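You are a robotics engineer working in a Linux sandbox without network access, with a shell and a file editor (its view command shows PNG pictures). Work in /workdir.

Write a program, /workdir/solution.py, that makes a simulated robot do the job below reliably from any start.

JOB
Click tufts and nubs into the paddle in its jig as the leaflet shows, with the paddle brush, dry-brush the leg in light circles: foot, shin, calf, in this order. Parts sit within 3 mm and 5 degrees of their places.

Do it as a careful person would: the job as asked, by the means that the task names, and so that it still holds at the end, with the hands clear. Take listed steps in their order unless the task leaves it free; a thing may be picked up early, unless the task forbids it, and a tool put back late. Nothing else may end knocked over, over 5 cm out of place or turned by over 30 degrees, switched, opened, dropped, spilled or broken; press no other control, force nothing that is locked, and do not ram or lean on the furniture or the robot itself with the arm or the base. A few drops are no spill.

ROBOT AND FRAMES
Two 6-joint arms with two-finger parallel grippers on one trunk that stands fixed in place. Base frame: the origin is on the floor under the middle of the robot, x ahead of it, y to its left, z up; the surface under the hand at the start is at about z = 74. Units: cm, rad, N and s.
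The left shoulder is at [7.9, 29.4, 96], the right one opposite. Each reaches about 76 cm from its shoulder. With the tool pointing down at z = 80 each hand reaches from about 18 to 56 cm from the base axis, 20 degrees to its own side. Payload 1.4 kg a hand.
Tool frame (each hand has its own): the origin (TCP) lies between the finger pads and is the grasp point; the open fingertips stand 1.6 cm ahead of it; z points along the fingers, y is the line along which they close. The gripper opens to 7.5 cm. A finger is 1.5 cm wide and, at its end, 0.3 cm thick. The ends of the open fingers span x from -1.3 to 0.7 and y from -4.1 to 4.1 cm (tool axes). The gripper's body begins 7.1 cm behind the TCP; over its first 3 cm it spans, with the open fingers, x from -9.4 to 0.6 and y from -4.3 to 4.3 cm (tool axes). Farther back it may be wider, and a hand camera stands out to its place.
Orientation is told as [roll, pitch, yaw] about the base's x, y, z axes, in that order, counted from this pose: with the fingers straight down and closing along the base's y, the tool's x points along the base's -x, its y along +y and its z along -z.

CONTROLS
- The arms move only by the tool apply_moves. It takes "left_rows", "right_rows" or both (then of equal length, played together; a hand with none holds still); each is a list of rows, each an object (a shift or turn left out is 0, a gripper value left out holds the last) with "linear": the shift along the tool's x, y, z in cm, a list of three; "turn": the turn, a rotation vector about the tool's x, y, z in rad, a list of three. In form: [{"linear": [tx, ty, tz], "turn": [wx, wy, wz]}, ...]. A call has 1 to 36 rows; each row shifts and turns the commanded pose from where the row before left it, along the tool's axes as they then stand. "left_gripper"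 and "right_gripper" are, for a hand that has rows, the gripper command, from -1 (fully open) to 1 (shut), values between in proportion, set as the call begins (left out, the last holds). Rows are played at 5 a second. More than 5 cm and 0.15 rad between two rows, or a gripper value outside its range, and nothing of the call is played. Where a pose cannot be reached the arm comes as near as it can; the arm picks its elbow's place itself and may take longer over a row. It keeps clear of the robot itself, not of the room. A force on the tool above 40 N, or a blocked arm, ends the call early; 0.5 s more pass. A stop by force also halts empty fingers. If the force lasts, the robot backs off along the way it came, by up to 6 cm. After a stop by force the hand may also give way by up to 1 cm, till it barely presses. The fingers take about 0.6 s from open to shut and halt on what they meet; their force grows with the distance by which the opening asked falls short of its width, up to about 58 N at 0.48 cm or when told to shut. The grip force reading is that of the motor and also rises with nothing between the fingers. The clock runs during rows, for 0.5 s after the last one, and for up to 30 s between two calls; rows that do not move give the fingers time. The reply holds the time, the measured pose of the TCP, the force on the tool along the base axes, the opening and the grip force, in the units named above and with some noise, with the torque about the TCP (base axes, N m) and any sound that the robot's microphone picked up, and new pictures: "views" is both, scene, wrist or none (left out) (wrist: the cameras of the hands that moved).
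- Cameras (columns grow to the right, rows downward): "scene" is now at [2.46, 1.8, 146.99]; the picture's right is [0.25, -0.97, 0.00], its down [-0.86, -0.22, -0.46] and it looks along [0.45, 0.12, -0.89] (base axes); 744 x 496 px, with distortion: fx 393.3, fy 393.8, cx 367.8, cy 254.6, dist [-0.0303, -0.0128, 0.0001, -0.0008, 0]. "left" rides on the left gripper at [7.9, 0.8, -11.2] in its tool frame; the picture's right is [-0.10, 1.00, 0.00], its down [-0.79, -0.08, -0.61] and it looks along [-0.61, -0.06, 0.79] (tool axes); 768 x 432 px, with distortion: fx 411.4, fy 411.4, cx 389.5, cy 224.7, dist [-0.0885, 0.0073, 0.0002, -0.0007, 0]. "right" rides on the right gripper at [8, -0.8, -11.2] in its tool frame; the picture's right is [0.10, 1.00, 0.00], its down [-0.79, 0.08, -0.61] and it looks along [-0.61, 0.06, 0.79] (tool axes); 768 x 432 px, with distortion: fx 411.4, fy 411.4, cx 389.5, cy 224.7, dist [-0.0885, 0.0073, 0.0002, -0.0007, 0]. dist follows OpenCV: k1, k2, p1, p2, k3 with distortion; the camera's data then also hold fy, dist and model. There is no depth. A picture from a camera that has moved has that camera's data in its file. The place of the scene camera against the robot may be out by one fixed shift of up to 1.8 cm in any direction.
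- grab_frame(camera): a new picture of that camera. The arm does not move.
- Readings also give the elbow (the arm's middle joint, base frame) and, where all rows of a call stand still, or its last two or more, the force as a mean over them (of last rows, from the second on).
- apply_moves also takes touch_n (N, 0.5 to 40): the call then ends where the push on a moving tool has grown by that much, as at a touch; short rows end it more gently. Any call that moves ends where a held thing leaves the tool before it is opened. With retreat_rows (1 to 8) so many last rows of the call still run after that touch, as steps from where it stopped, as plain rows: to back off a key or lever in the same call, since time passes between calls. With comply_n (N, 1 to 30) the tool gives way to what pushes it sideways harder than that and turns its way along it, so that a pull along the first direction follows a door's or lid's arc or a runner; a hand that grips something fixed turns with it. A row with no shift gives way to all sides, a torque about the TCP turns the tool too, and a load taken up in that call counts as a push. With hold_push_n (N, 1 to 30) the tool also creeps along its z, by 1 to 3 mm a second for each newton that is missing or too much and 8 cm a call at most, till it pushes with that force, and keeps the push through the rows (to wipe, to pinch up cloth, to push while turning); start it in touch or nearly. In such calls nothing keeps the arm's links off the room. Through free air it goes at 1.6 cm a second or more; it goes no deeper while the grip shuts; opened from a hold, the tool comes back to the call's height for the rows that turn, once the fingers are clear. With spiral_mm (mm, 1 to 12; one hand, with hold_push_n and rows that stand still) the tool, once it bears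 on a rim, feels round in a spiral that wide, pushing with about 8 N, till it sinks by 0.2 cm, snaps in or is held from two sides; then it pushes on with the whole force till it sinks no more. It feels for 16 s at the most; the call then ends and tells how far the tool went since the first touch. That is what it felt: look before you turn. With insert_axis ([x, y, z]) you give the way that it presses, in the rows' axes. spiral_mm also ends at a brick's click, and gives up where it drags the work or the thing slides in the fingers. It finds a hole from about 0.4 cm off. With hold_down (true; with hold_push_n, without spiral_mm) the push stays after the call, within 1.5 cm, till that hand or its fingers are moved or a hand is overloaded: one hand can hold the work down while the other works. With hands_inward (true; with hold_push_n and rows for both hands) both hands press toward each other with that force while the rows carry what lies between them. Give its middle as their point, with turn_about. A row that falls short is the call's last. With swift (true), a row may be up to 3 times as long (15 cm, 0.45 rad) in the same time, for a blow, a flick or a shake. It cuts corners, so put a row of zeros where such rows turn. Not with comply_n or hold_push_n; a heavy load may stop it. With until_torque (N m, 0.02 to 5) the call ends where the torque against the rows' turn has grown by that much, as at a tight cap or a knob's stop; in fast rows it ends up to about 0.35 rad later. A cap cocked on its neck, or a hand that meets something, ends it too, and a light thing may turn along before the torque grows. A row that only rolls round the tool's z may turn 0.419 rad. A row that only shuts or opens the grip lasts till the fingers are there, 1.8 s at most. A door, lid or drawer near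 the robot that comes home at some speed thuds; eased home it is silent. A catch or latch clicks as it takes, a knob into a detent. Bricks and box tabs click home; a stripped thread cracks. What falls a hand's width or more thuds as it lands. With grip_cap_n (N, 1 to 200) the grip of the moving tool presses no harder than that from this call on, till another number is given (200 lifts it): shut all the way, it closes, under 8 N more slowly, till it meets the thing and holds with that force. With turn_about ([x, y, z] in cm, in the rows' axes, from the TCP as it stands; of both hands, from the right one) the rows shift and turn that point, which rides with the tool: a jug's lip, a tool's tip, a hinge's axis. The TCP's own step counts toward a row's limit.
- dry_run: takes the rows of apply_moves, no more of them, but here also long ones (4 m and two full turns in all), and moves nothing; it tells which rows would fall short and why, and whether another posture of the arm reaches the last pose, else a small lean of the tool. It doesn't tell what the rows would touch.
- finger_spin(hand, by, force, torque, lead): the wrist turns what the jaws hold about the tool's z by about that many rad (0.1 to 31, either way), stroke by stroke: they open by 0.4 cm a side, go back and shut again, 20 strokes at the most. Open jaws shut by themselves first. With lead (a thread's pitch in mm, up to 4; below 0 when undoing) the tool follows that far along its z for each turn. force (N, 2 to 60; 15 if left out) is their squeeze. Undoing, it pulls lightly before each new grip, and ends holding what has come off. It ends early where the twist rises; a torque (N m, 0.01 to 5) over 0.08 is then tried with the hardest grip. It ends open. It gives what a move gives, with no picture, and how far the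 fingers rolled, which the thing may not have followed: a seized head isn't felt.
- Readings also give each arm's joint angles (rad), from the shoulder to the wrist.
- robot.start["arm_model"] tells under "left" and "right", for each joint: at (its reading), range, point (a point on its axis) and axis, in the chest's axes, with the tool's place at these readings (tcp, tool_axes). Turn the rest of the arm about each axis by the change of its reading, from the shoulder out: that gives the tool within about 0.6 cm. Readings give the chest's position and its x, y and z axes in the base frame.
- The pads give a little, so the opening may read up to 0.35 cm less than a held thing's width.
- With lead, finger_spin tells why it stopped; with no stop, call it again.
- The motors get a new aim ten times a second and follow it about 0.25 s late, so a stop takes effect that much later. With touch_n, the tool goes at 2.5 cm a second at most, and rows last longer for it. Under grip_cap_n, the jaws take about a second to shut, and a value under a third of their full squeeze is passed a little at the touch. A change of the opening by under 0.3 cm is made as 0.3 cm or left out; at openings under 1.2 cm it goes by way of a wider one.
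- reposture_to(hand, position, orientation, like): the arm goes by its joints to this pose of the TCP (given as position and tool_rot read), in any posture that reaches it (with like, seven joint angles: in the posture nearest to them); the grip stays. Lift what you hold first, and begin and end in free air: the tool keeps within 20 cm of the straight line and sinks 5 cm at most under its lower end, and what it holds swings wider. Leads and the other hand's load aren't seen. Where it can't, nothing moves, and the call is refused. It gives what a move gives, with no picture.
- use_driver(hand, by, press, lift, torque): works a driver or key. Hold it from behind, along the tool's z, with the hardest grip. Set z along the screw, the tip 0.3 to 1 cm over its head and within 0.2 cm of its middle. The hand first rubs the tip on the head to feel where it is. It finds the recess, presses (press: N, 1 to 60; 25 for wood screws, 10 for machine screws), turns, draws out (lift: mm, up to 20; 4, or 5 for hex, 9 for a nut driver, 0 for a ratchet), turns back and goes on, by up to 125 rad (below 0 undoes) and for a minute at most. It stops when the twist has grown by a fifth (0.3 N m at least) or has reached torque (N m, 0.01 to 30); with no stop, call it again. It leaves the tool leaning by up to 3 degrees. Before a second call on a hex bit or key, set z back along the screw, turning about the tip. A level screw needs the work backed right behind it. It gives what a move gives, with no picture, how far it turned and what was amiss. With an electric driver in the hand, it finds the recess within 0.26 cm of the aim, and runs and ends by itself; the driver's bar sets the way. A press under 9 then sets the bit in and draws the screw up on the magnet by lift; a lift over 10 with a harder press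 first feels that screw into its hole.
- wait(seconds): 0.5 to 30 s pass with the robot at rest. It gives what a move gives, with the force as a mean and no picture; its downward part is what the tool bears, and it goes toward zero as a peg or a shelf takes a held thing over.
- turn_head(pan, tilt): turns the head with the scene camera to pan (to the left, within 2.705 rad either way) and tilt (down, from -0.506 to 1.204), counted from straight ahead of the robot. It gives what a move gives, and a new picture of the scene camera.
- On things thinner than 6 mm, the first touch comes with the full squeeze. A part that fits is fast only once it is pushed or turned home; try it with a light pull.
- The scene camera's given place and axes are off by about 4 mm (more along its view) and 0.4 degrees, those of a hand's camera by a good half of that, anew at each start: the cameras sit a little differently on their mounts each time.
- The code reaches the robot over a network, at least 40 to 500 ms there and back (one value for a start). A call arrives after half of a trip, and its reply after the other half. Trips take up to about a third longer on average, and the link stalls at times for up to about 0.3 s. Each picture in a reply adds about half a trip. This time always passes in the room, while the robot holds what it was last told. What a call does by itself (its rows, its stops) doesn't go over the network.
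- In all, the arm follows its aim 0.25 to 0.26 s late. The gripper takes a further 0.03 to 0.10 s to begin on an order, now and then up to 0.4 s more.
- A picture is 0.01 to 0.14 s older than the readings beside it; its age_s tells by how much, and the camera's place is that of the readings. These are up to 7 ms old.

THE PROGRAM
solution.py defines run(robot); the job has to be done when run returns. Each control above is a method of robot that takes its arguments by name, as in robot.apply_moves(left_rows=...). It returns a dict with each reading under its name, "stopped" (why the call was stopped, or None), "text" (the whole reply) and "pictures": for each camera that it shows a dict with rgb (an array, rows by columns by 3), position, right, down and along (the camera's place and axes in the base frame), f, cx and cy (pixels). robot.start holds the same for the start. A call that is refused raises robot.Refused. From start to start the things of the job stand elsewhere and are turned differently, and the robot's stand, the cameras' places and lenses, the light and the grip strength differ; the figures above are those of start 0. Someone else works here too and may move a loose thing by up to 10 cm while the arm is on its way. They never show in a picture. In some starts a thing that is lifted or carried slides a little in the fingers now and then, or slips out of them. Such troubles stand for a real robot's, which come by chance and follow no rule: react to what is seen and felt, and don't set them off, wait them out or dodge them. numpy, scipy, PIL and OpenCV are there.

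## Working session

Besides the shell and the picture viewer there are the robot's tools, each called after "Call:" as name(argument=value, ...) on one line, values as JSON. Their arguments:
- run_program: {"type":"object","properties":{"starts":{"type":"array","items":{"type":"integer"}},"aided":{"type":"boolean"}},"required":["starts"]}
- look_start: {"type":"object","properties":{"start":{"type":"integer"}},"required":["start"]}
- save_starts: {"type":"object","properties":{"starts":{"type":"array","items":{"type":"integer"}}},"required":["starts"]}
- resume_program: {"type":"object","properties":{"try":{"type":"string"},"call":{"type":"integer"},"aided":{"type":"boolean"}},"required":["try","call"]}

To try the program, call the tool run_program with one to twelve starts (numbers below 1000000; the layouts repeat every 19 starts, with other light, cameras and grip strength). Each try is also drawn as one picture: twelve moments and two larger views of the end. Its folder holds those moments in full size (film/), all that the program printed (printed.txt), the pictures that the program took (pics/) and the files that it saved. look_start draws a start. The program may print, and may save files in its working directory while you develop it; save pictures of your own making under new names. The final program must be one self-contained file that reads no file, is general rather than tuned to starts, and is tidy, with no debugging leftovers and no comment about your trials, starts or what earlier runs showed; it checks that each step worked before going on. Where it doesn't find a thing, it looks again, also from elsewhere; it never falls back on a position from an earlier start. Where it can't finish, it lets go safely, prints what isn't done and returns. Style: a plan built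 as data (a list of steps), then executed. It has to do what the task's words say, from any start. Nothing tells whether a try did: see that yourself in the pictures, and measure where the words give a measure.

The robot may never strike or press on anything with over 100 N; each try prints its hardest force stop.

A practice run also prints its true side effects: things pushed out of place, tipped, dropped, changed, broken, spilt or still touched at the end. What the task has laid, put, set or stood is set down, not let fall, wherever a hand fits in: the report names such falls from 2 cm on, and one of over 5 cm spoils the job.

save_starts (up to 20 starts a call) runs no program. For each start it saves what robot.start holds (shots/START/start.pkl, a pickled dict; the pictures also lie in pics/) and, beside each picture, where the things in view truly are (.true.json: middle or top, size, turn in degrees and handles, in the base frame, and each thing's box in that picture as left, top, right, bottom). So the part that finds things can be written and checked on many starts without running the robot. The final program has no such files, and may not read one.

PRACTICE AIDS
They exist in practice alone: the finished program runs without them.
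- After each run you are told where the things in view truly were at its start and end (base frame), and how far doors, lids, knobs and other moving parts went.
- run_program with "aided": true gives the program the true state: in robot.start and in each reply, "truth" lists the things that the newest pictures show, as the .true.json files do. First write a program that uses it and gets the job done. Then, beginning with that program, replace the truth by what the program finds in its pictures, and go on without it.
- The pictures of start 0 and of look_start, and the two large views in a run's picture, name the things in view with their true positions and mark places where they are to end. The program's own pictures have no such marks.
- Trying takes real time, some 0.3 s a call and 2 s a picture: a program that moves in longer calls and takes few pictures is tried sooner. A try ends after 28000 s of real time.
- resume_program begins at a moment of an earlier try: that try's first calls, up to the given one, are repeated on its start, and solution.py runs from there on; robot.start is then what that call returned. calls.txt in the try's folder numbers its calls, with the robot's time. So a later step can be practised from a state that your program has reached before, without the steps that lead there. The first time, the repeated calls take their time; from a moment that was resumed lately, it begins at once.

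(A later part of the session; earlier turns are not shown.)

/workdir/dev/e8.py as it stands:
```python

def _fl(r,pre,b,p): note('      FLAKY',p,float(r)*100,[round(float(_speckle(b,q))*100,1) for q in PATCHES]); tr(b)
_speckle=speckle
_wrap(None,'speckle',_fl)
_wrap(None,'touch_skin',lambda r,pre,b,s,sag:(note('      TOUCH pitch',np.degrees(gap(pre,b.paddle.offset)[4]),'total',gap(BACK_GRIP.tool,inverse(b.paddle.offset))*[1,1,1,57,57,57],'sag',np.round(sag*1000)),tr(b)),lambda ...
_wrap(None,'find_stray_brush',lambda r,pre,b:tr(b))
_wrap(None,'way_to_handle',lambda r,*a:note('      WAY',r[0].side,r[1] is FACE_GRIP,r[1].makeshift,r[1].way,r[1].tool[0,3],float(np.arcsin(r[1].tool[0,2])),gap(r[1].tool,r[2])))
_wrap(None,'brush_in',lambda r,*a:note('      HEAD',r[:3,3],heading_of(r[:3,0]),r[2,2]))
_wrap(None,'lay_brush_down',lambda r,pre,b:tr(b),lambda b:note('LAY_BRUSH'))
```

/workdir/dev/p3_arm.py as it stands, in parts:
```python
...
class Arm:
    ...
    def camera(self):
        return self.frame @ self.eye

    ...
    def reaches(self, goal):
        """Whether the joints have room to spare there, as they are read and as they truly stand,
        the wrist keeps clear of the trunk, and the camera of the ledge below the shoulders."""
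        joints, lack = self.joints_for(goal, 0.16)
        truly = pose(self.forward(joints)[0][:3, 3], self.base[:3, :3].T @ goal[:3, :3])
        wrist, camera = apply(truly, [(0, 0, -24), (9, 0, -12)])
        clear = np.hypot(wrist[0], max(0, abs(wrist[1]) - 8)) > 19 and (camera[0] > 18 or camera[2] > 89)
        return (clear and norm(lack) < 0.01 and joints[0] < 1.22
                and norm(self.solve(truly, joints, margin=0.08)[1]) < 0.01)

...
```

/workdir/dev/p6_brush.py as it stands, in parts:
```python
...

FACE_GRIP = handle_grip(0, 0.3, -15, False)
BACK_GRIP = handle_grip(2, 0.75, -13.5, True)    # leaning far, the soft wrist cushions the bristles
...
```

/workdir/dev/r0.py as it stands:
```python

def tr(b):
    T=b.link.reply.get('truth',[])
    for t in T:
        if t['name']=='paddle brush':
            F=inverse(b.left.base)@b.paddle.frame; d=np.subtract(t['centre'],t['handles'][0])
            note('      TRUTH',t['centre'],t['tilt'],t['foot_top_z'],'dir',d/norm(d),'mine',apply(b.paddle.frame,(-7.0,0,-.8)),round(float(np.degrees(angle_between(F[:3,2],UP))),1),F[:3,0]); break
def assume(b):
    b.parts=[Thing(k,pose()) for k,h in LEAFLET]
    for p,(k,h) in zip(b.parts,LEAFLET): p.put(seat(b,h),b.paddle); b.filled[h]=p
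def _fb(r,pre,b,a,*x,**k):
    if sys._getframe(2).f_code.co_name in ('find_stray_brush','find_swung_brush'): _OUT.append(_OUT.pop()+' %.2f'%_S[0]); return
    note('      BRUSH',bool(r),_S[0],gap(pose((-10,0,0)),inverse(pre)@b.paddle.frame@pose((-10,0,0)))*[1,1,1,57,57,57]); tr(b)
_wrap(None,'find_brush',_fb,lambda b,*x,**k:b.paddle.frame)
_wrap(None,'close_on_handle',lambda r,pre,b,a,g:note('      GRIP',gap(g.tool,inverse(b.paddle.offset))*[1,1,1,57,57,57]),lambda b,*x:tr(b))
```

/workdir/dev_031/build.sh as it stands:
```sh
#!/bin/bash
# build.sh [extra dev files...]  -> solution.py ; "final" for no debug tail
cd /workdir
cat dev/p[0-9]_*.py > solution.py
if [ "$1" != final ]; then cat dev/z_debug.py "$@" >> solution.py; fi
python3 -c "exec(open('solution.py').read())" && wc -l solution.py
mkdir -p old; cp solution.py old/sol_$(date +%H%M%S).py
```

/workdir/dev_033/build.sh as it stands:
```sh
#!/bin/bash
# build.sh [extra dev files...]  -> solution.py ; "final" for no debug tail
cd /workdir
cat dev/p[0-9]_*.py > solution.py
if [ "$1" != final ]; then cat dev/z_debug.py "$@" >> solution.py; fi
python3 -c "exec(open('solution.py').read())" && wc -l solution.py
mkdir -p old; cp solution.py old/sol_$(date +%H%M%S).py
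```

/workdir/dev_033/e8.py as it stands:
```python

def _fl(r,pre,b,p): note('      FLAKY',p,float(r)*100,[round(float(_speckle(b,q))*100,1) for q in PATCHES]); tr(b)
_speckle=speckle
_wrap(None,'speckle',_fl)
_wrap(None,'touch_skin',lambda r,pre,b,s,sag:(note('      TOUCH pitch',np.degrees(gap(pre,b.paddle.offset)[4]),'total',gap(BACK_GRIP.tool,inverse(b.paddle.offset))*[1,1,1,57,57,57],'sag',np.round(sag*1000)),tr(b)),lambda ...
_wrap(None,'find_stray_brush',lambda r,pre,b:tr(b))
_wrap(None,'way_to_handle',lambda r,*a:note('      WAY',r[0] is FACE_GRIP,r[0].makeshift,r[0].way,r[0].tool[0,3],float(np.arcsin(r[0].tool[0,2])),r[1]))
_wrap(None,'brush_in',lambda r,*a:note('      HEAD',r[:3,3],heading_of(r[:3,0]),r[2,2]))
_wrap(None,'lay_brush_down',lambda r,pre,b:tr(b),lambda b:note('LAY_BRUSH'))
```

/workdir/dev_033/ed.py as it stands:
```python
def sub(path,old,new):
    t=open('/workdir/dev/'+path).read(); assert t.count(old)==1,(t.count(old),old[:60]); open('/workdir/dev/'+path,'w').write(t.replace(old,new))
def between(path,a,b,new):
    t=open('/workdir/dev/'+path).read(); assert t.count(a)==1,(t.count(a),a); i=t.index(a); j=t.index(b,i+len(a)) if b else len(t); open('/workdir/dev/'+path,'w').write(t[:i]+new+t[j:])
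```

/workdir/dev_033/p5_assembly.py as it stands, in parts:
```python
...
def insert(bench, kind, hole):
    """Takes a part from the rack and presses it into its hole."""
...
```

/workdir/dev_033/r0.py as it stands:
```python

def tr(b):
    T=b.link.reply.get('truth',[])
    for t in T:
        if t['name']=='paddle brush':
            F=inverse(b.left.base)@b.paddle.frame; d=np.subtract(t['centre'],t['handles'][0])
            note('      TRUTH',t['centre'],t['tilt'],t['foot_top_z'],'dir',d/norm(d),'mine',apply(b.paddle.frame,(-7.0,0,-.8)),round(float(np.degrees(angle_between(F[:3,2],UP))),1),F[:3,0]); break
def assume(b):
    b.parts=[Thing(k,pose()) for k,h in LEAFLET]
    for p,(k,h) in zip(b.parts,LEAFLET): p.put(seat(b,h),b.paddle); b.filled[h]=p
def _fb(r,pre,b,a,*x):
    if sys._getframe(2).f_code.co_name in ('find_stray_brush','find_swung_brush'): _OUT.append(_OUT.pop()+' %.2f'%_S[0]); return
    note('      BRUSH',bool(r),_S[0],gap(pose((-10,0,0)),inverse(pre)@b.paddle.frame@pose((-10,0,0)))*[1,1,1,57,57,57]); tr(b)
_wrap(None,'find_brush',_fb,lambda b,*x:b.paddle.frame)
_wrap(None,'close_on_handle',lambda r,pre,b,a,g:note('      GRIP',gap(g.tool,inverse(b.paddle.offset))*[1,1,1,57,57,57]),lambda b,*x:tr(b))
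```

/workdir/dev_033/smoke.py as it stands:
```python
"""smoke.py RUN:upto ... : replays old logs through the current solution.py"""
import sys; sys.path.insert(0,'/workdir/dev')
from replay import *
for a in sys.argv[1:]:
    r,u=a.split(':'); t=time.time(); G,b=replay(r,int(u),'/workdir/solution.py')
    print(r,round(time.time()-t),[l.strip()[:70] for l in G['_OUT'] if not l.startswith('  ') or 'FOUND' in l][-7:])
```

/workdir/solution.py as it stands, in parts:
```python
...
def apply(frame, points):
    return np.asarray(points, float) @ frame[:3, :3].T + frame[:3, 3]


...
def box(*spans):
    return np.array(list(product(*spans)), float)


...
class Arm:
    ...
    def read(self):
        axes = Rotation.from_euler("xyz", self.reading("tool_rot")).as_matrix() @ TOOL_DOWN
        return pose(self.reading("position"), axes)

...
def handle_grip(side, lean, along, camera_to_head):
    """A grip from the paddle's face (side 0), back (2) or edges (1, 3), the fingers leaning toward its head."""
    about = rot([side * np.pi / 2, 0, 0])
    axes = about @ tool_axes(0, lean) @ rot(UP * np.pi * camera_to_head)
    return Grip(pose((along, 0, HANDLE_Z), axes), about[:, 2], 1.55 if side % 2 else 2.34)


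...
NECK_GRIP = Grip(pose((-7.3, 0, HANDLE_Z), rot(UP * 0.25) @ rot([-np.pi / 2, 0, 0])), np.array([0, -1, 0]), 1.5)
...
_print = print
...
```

```bash
cd /workdir; cat dev/mock.py; cat dev/an41.py
```

```text
"""kinematic dry run of the brush steps: no pictures; prints clearances. usage: mock.py cx cy"""
import sys; sys.path.insert(0,'/workdir/dev'); from replay import *
exec(open('/workdir/solution.py').read())
from scipy.spatial import cKDTree
class M:
    class Refused(Exception): pass
    def __init__(s): s.start=dict(load('010_start0')[0][2]); s.start.pop('truth',0); s.r=dict(s.start); s.rows=0
    def apply_moves(s,**k):
        side='left' if 'left_rows' in k else 'right'; a=getattr(b,side); T=a.read; o=b.other(a); keep=a.joints
        if side+'_gripper' in k: s.r[side+'_opening']=max(3.75*(1-k[side+'_gripper']),W[0] if side=='left' else 1.5); b.link.reply[side+'_opening']=s.r[side+'_opening']
        lo=far=mg=hh=bh=99; xm=-99
        for row in k[side+'_rows']:
            T=T@moved(pose(),np.r_[row['linear'],row.get('turn',[0,0,0])]); a.joints=a.solve(T,a.joints)[0]
            P=np.vstack([x.points[::3] for x in b.brush_solids(UP*200)]); H=hand(a)
            mine=np.vstack([H,P]) if b.paddle.holder is a else H
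            lo=min(lo,mine[:,2].min()); xm=max(xm,mine[:,0].max()); mg=min(mg,(a.joints-a.limits[:,0]).min(),(a.limits[:,1]-a.joints).min())
            hh=min(hh,cKDTree(hand(o)).query(H)[0].min())
            if b.paddle.holder: bh=min(bh,cKDTree(hand(b.other(b.paddle.holder))).query(P)[0].min())
        s.rows+=len(k[side+'_rows'])
        print('  %s rows %d low %.1f xmax %.1f margin %.2f hands %.1f brush-other %.1f'%(side,len(k[side+'_rows']),lo,xm,mg,hh,bh),a.joints)
        s.r[side+'_position']=T[:3,3]; s.r[side+'_tool_rot']=Rotation.from_matrix(T[:3,:3]@TOOL_DOWN).as_euler('xyz'); s.r[side+'_joint angles']=np.insert(a.joints,2,0); s.r['text']=''
        return dict(s.r)
def hand(a):
    P=[]; S=np.linspace((0,1),(1,0),11); K=np.kron(np.kron(S,S),S)
    for s in (-1,1): P.append(K@np.array([(x,s*(a.opening/2+y),z) for z,bk,fr,t in ((1.5,-.57,.62,.28),(-5.6,-9.4,.9,2.7)) for x in (bk,fr) for y in (0,t)]))
    P+=[K@box((-9.4,1),(-4.3,4.3),(-6.6,-11)),K@box((6.5,9.8),(-2,2),(-13,-10))]
    return apply(a.frame,np.vstack(P))
b=Bench(M()); C=list(map(float,sys.argv[1:3]))
for a in b.arms: a.base=pose((-C[0],-C[1],0))
Bench.look=lambda *a:True; find_brush=look_at_leg=lambda *a:True
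W=[2.34]; _wrap(None,'close_on_handle',before=lambda b,a,g:a is b.left and W.__setitem__(0,g.width))
assume(b); b.leg=pose((-6.9,29,SKIN_Z))
for a in b.arms: park(b,a)
exec(sys.argv[3])
import io,contextlib
find_stray_brush=lambda b:None; look_around=lambda *a:True
def rest(x,y,h,side):
    F=pose((x,y,90),rot(UP*h)@(np.eye(3) if side>0 else FACE_DOWN))@pose((7,0,0)); b.paddle.put(F); b.paddle.astray=True
    R=Relief(scenery(b,b.paddle)); best=None
    for p in np.arange(-.4,.41,.02):
        G=F@pose((-3,0,0),rot([0,p,0]))@pose((3,0,0)); b.paddle.put(G); P=np.vstack([s.points for s in b.brush_solids(UP*200)])
        G=raised(G,-R.gaps(P).min()); z=apply(G,(-4,0,0))[2]
        if best is None or z<best[0]: best=z,G
    b.paddle.put(best[1]); return R
if sys.argv[4]=='map':
    take_brush(b); print(b.grip is FACE_GRIP); park(b,b.left)
    for side in (1,-1):
        for x,y in ((-7,-8),(-7,2),(-7,12),(-7,25),(-7,38)):
            row=''
            for h in np.arange(-3,3.1,.5):
                R=rest(x,y,h,side)
                try: g,r=way_to_handle(b,R); row+=' %4.1f%s%1d/%3.1f'%(np.arcsin(g.tool[0,2]),'B' if g.backward else '/',abs(r)*10,at_handle(b.paddle,R,g,r)[1])
                except Failed: row+='     -     '
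            print(side,y,row)
else:
    for a in sys.argv[4:]:
        print(a)
        with contextlib.redirect_stdout(io.StringIO()):
            for arm in b.arms: park(b,arm)
        rest(*map(float,a.split(','))); hold_brush(b,BACK_GRIP)
```

```bash
cd /workdir; dev/build.sh dev/r0.py; sed -i 's/find_brush=look_at_leg=lambda \*a:True/find_brush=look_at_leg=lambda *a,**k:True/' dev/mock.py; python3 dev/mock.py 56.4 5.3 "hold_brush(b,FACE_GRIP);_print(b.grip is FACE_GRIP);hold_brush(b,BACK_GRIP);put_back(b)" | cut -c1-130;  for c in "46.4 15.3" "56.4 20.3" "46.4 20.3" "51.4 25.3" "51.4 10.3"; do python3 dev/mock.py $c "hold_brush(b,FACE_GRIP);_print(b.grip is FACE_GRIP);put_back(b)" | cut -c1-130 | sed -n '/True\|False/p;$p'; done
```

```text
1963 solution.py
  left rows 7 low 96.4 xmax -13.2 margin 0.18 hands 19.0 brush-other 99.0 [-0.60 0.03 1.79 1.23 1.57 -0.00]
  right rows 9 low 96.4 xmax -15.4 margin 0.16 hands 43.4 brush-other 99.0 [-0.60 0.03 1.79 1.23 1.57 0.00]
  left rows 14 low 83.8 xmax -7.7 margin 0.36 hands 41.0 brush-other 99.0 [0.62 0.60 1.54 0.76 1.74 0.60]
  left rows 4 low 78.8 xmax -7.7 margin 0.83 hands 41.3 brush-other 99.0 [0.62 0.68 1.63 0.59 1.74 0.60]
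  left rows 6 low 75.8 xmax -7.7 margin 0.96 hands 42.4 brush-other 99.0 [0.62 0.73 1.66 0.50 1.74 0.60]
  left rows 2 low 75.8 xmax -7.7 margin 1.03 hands 43.2 brush-other 99.0 [0.62 0.73 1.66 0.50 1.74 0.60]
  left rows 6 low 76.5 xmax 6.2 margin 0.88 hands 41.6 brush-other 47.6 [0.62 0.64 1.60 0.66 1.74 0.60]
True
  left rows 12 low 83.5 xmax 6.2 margin 0.60 hands 40.3 brush-other 41.6 [0.44 0.04 1.81 0.92 1.28 -0.06]
  right rows 30 low 96.3 xmax -13.5 margin 0.24 hands 3.2 brush-other 3.6 [0.74 0.01 2.49 -0.64 1.10 -1.73]
  right rows 6 low 94.8 xmax -10.2 margin 0.33 hands 0.1 brush-other 1.5 [0.78 0.25 2.29 -0.68 1.14 -1.72]
  right rows 2 low 95.8 xmax -10.2 margin 0.34 hands 0.7 brush-other 0.1 [0.78 0.25 2.29 -0.68 1.14 -1.72]
  left rows 1 low 95.5 xmax -13.4 margin 0.61 hands 0.3 brush-other 1.1 [0.44 0.04 1.81 0.92 1.28 -0.06]
  left rows 8 low 96.8 xmax -13.2 margin 0.44 hands 0.8 brush-other 1.1 [0.33 -0.32 2.05 1.09 1.24 -0.16]
  right rows 25 low 85.2 xmax -4.7 margin 0.43 hands 7.2 brush-other 2.4 [0.78 0.30 2.32 -1.05 1.43 0.21]
  left rows 9 low 98.2 xmax -9.6 margin 0.47 hands 1.2 brush-other 1.9 [0.39 0.08 1.54 0.95 1.25 -0.04]
  left rows 4 low 99.0 xmax -6.5 margin 0.59 hands 0.7 brush-other 1.1 [0.42 0.22 1.41 0.93 1.26 -0.01]
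  left rows 2 low 99.0 xmax -7.1 margin 0.60 hands 1.4 brush-other 0.0 [0.42 0.22 1.41 0.93 1.26 -0.01]
  right rows 1 low 88.5 xmax -13.3 margin 0.49 hands 2.1 brush-other 1.5 [0.78 0.30 2.32 -1.05 1.43 0.21]
  right rows 5 low 88.9 xmax -14.3 margin 0.29 hands 2.9 brush-other 1.5 [0.66 -0.33 2.76 -0.86 1.31 0.21]
  right rows 15 low 91.9 xmax -18.8 margin 0.29 hands 11.7 brush-other 10.1 [-0.60 0.03 1.79 1.23 1.57 0.00]
  left rows 23 low 85.3 xmax -2.2 margin 0.42 hands 48.8 brush-other 43.6 [-0.30 0.48 1.58 1.12 0.82 1.52]
  left rows 1 low 93.2 xmax -2.2 margin 0.42 hands 67.7 brush-other 52.8 [-0.30 0.48 1.58 1.12 0.82 1.52]
  left rows 32 low 85.3 xmax -3.2 margin 0.42 hands 47.8 brush-other 43.6 [0.42 0.22 1.41 0.93 1.26 -0.01]
  right rows 19 low 90.0 xmax -16.6 margin 0.29 hands 5.3 brush-other 3.6 [0.74 0.07 2.54 -1.03 1.39 0.21]
  right rows 6 low 88.5 xmax -13.3 margin 0.49 hands 2.1 brush-other 1.5 [0.78 0.30 2.32 -1.05 1.43 0.21]
  right rows 2 low 88.5 xmax -14.6 margin 0.49 hands 1.4 brush-other 0.1 [0.78 0.30 2.32 -1.05 1.43 0.21]
  left rows 1 low 99.0 xmax -6.5 margin 0.60 hands 0.7 brush-other 1.1 [0.42 0.22 1.41 0.93 1.26 -0.01]
  left rows 10 low 97.6 xmax -7.5 margin 0.44 hands 0.7 brush-other 1.1 [0.33 -0.32 2.05 1.09 1.24 -0.16]
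  right rows 25 low 85.2 xmax -4.6 margin 0.34 hands 7.2 brush-other 2.4 [0.78 0.25 2.29 -0.68 1.14 -1.72]
  left rows 6 low 97.9 xmax -13.1 margin 0.45 hands 2.0 brush-other 1.9 [0.40 0.05 1.66 1.09 1.27 -0.09]
  left rows 4 low 95.5 xmax -13.2 margin 0.50 hands 0.3 brush-other 1.1 [0.43 0.04 1.81 0.92 1.28 -0.06]
  left rows 2 low 95.8 xmax -14.0 margin 0.61 hands 0.7 brush-other 0.1 [0.43 0.04 1.81 0.92 1.28 -0.06]
  right rows 1 low 94.8 xmax -10.2 margin 0.34 hands 0.1 brush-other 1.5 [0.78 0.25 2.29 -0.68 1.14 -1.72]
  right rows 5 low 95.2 xmax -11.2 margin 0.30 hands 0.7 brush-other 1.5 [0.66 -0.38 2.69 -0.43 1.03 -1.76]
  right rows 26 low 96.4 xmax -17.9 margin 0.24 hands 9.9 brush-other 10.1 [-0.60 0.03 1.79 1.23 1.57 0.00]
  left rows 9 low 85.8 xmax 6.2 margin 0.66 hands 41.9 brush-other 43.8 [0.62 0.58 1.49 0.83 1.74 0.60]
  left rows 9 low 80.8 xmax 6.6 margin 0.78 hands 42.3 brush-other 47.8 [0.62 0.64 1.60 0.66 1.74 0.60]
  left rows 8 low 79.3 xmax 6.6 margin 0.89 hands 43.1 brush-other 49.0 [0.62 0.67 1.62 0.61 1.74 0.60]
  left rows 8 low 78.0 xmax 6.6 margin 0.93 hands 43.5 brush-other 49.5 [0.62 0.69 1.64 0.57 1.74 0.60]
  left rows 3 low 77.1 xmax 6.2 margin 0.98 hands 43.8 brush-other 49.9 [0.62 0.71 1.65 0.54 1.74 0.60]
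  left rows 4 low 75.7 xmax 6.2 margin 1.01 hands 44.1 brush-other 50.3 [0.62 0.74 1.66 0.50 1.74 0.60]
  left rows 1 low 75.7 xmax -7.7 margin 1.04 hands 44.4 brush-other 99.0 [0.62 0.74 1.66 0.50 1.74 0.60]
  left rows 8 low 77.4 xmax 1.3 margin 0.44 hands 42.9 brush-other 99.0 [0.51 0.92 0.86 1.10 1.72 0.49]
True
  left rows 8 low 77.3 xmax 1.3 margin 0.72 hands 50.1 brush-other 99.0 [0.41 0.34 1.80 0.72 1.69 0.39]
True
  left rows 8 low 77.4 xmax 1.3 margin 0.68 hands 56.1 brush-other 99.0 [0.22 0.64 1.35 0.86 1.63 0.21]
True
  left rows 8 low 77.3 xmax 1.3 margin 0.62 hands 55.1 brush-other 99.0 [0.28 0.28 1.88 0.69 1.65 0.27]
True
  left rows 8 low 77.3 xmax 1.3 margin 0.77 hands 60.4 brush-other 99.0 [0.12 0.42 1.69 0.73 1.61 0.12]
True
  left rows 8 low 77.4 xmax 1.3 margin 0.68 hands 45.7 brush-other 99.0 [0.47 0.59 1.42 0.85 1.71 0.45]
```

```bash
cd /workdir; python3 - <<'E'
exec(open('solution.py').read())
from scipy.spatial import cKDTree
def hand(o,cons):
    P=[]; S=np.linspace((0,1),(1,0),21); K=np.kron(np.kron(S,S),S)
    secs=[((1.5,-.57,.62,.28),(-5.6,-9.4,.9,2.7))] if cons else [((1.5, -0.57, 0.62, 0.28), (-1.41, -2.81, 0.68, 0.75)),((-1.41, -2.81, 0.68, 0.75),(-5.6,-9.6,.9,2.7))]
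    for s in (-1,1):
        for sec in secs: P.append(K@np.array([(x,s*(o/2+y),z) for z,bk,fr,t in sec for x in (bk,fr) for y in (0,t)]))
    P+=[K@box((-9.4,1),(-4.3,4.3),(-6.6,-11)),K@box((6.5,9.8),(-2,2),(-13,-10))]
    return np.vstack(P)
for lean,along in ((.4,-15.5),(.3,-15),(.3,-15.5),(.25,-15.5),(.2,-15.5),(.2,-16),(.1,-16.3),(.4,-14.5),(.5,-13.5)):
    g=handle_grip(0,lean,along,False); row=[]
    for cons in (1,0):
        for ol,orr in ((2.34,4.7),(4.7,1.5)):
            A=apply(g.tool,hand(ol,cons)); B=apply(NECK_GRIP.tool,hand(orr,cons)); d,i=cKDTree(B).query(A); row.append(d.min()); at=A[d.argmin()]
    _print(lean,along,np.array(row),at,'cam',apply(g.tool,(9,0,-12))+(46.4,0,78.2))
E
```

```text
0.4 -15.5 [0.45 0.55 1.61 1.70] [-12.77 -3.39 2.57] cam [17.94 0.00 84.95]
0.3 -15 [0.08 0.08 0.94 1.14] [-12.21 -3.29 1.98] cam [19.26 0.00 86.20]
0.3 -15.5 [0.10 0.15 1.17 1.37] [-12.44 -3.39 2.28] cam [18.76 0.00 86.20]
0.25 -15.5 [0.07 0.13 0.93 1.21] [-12.29 -3.39 2.12] cam [19.21 0.00 86.80]
0.2 -15.5 [0.02 0.08 0.73 1.04] [-12.15 -3.39 1.96] cam [19.70 0.00 87.37]
0.2 -16 [0.11 0.22 0.91 1.24] [-12.36 -3.49 2.23] cam [19.20 0.00 87.37]
0.1 -16.3 [0.04 0.03 0.56 0.97] [-12.06 -3.59 2.10] cam [19.95 0.00 88.44]
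0.4 -14.5 [0.04 0.09 1.09 1.20] [-12.23 -3.20 1.92] cam [18.94 0.00 84.95]
0.5 -13.5 [0.03 0.01 0.94 0.86] [-11.77 -3.05 1.42] cam [19.25 0.00 83.62]
```

```bash
cd /workdir; python3 - <<'E'
import sys; sys.path.insert(0,'dev')
from ed import *
sub('p6_brush.py','FACE_GRIP = handle_grip(0, 0.3, -15, False)','FACE_GRIP = handle_grip(0, 0.35, -15.1, False)')
sub('p3_arm.py','''        wrist, camera = apply(truly, [(0, 0, -24), (9, 0, -12)])
        clear = np.hypot(wrist[0], max(0, abs(wrist[1]) - 8)) > 19 and (camera[0] > 18 or camera[2] > 89)
''','''        (ahead, aside, _), *camera = apply(truly, [(0, 0, -24), (9, 1.5, -12), (9, -1.5, -12)])
        clear = np.hypot(ahead, max(0, abs(aside) - 8)) > 19 and all(x > 17.5 or z > 89 for x, _, z in camera)
''')
E
sed -n 1,160p dev/p1_geometry.py
```

```text
"""Assemble the paddle brush in its jig, dry-brush the practice leg, put the brush back.

The arms' readings are off by degrees, so every fine move is guided by a hand camera:
outlines of a small 3D model are fitted to the picture. Lengths are in cm. The working
frame is the board's: origin under the middle of the jig, x toward the paddle's tip,
z the height above the floor.
"""
from collections import namedtuple
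from contextlib import suppress
from itertools import product
from operator import attrgetter, itemgetter

import cv2
import numpy as np
from scipy.optimize import linear_sum_assignment
from scipy.spatial.transform import Rotation


class Failed(Exception):
    """A step could not be done."""


# ---------------------------------------------------------------- poses

UP = np.array([0.0, 0.0, 1.0])
TOOL_DOWN = np.diag([-1.0, 1.0, -1.0])
norm = np.linalg.norm
first = itemgetter(0)


def rot(vector):
    return cv2.Rodrigues(np.array(vector, float))[0]


def rotvec(matrix):
    return Rotation.from_matrix(matrix).as_rotvec()


def pose(place=(0, 0, 0), axes=np.eye(3)):
    out = np.eye(4)
    out[:3, :3], out[:3, 3] = axes, place
    return out


def inverse(frame):
    return pose(-frame[:3, :3].T @ frame[:3, 3], frame[:3, :3].T)


def apply(frame, points):
    return np.asarray(points, float) @ frame[:3, :3].T + frame[:3, 3]


def moved(frame, change):
    """The frame shifted by change[:3] and turned about its own origin by change[3:]."""
    return pose(frame[:3, 3] + change[:3], rot(change[3:]) @ frame[:3, :3])


def gap(start, goal):
    """The change with which moved() takes start to goal."""
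    return np.r_[goal[:3, 3] - start[:3, 3], rotvec(goal[:3, :3] @ start[:3, :3].T)]


def raised(frame, height):
    return pose(UP * height) @ frame


def tool_axes(heading, tilt):
    """Fingers closing level, pointing down and leaning by tilt toward the heading."""
    return rot(UP * heading) @ rot([0, -tilt, 0]) @ TOOL_DOWN


def heading_of(vector):
    return float(np.arctan2(vector[1], vector[0]))


def angle_between(a, b):
    return float(np.arctan2(norm(np.cross(a, b)), np.dot(a, b)))


# ---------------------------------------------------------------- the things' shapes

TABLE_Z, BOARD_Z, PLATE_Z = 74.0, 75.4, 76.6  # tops of the table, of the board, of rack and jig
FACE_Z, SKIN_Z = 78.2, 79.17                  # tops of the paddle and of the leg
PEG = 0.7                                     # length of a part's peg
HEIGHT = {"nub": 2.6, "pale": 3.3, "dark": 3.3}
WIDTH = {"nub": 1.4, "pale": 1.8, "dark": 1.8}
HOLES = {
    "middle far": (2.2, 0), "middle": (0, 0), "middle near": (-2.2, 0), "tip": (4.93, 0),
    "first left": (3.55, 1.84), "first right": (3.55, -1.84),
    "second left": (1.29, 2.53), "second right": (1.29, -2.53),
    "third left": (-1.12, 2.49), "third right": (-1.12, -2.49),
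    "fourth left": (-3.32, 1.71), "fourth right": (-3.32, -1.71),
}
LEAFLET = (   # which part goes where, in the leaflet's order
    [("nub", hole) for hole in ("middle far", "middle", "middle near")] + [("pale", "tip")]
    + [("dark", f"{pair} {side}") for pair in ("first", "third") for side in ("right", "left")]
    + [("pale", f"{pair} {side}") for pair in ("second", "fourth") for side in ("right", "left")])
SOCKETS = [(x, y) for x in (-14.3, -6.8, 0.7) for y in (-11.5, -17.0, -22.5, -28.0)]
IN_JIG = pose((0, 0, FACE_Z))                 # the paddle's frame lies on its face
COLOUR = {
    "wood": (215, 175, 115), "hole": (35, 25, 22), "plate": (115, 115, 113),
    "shade": (55, 57, 58), "board": (170, 190, 205), "brass": (165, 120, 35),
    "pale": (195, 175, 120), "dark": (60, 40, 35), "nub": (30, 125, 115), "finger": (45, 43, 40),
    "cord": (215, 190, 140), "card": (235, 230, 215), "skin": (165, 100, 65), "lit dark": (100, 70, 58),
    "lit wood": (250, 215, 145),
}

# A convex piece: its corner points, its colour and how far its outline is trusted.
Solid = namedtuple("Solid", "name points colour trust")


def ring(x, y, z, rx, ry=None, count=28):
    turn = np.arange(count) * 2 * np.pi / count
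    return np.c_[x + rx * np.cos(turn), y + (ry or rx) * np.sin(turn), np.full(count, z)]


def rounded(x0, x1, y0, y1, z, radius):
    """Points round a rectangle with rounded corners, also along its sides."""
    xs, ys = np.linspace(x0 + radius, x1 - radius, 16), np.linspace(y0 + radius, y1 - radius, 16)
    corners = [ring(x, y, z, radius, count=16) for x in xs[[0, -1]] for y in ys[[0, -1]]]
    sides = [(x, y, z) for x in xs for y in (y0, y1)] + [(x, y, z) for x in (x0, x1) for y in ys]
    return np.vstack(corners + [sides])


def box(*spans):
    return np.array(list(product(*spans)), float)


def turned(*profile):
    return np.vstack([ring(0, 0, z, radius) for z, radius in profile])


def placed(solids, frame, name=None):
    return [s._replace(points=apply(frame, s.points), name=s.name if name is None else name) for s in solids]


def masking(solids):
    return [s._replace(trust=0) for s in solids]


def tuft_solids(kind):
    return [Solid("peg", turned((0, 0.42), (0.1, 0.5), (PEG, 0.5)), "brass", 1),
            Solid("ferrule", turned((PEG, 0.73), (1.4, 0.73)), "brass", 1),
            Solid("head", turned((1.4, 0.69), (3.25, 0.93)), kind, 0.4)]


PART = {   # a part's frame lies on the end of its peg
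    "pale": tuft_solids("pale"), "dark": tuft_solids("dark"),
    "nub": [Solid("peg", turned((0, 0.42), (0.1, 0.5), (PEG, 0.5)), "nub", 1),
            Solid("head", turned((PEG, 0.69), (2.12, 0.69), (2.35, 0.54), (2.52, 0.37)), "nub", 1)],
}
RACK, JIG, REST = (-16.78, 3.2, -30.75, -8.82), (-6.78, 7.18, -4.97, 4.97), (-19.85, -18.35, -2.25, 2.25)
PLANK = Solid("plank", box((-22.4, 8.5), (-33.4, 50.5), [BOARD_Z]), "board", 0)
BOARD = (
    [Solid("rack side", np.vstack([rounded(*RACK, z, 0.8) for z in (BOARD_Z, PLATE_Z - 0.1)]), "shade", 0),
     Solid("jig side", np.vstack([rounded(*JIG, z, 0.2) for z in (BOARD_Z, PLATE_Z - 0.1)]), "shade", 0),
     Solid("rest", np.vstack([rounded(*REST, z, 0.15) for z in (BOARD_Z, PLATE_Z - 0.05)]), "shade", 0.3),
     Solid("rack", rounded(*RACK, PLATE_Z - 0.12, 0.8), "plate", 0.4),
     Solid("jig", rounded(*JIG, PLATE_Z - 0.06, 0.2), "plate", 0.4)]
    + [Solid("socket", ring(x, y, PLATE_Z, 0.68), "shade", 0.7) for x, y in SOCKETS]
```

```bash
cd /workdir; dev/build.sh dev/r0.py dev/e8.py; python3 dev/smoke.py 028_start117:30; dev/build.sh dev/r0.py >/dev/null; python3 dev/mock.py 46.4 15.3 "hold_brush(b,FACE_GRIP);_print(b.grip is FACE_GRIP);hold_brush(b,BACK_GRIP);put_back(b)" | cut -c1-130 | sed -n '/True\|False/p;$p'; dev/build.sh dev/r0.py dev/e8.py
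```

```text
1972 solution.py
028_start117 5 ['== check the left hand against the board', '== click a nub part into the middle far hole', 'PICK left nub [-14.30 -22.50 75.90] [0.00 0.28 1.40]', 'INSERT 78.2 [1.76 0.15 80.41] [0.00 0.27]', '== click a nub part into the middle hole', 'PICK left nub [0.70 -11.50 75.90] [0.00 0.28 1.40]', 'INSERT 78.2 [-0.77 0.03 80.17] [0.26 0.27]']
True
  left rows 8 low 77.3 xmax 0.8 margin 0.67 hands 50.6 brush-other 99.0 [0.42 0.30 1.86 0.66 1.71 0.40]
1972 solution.py
```

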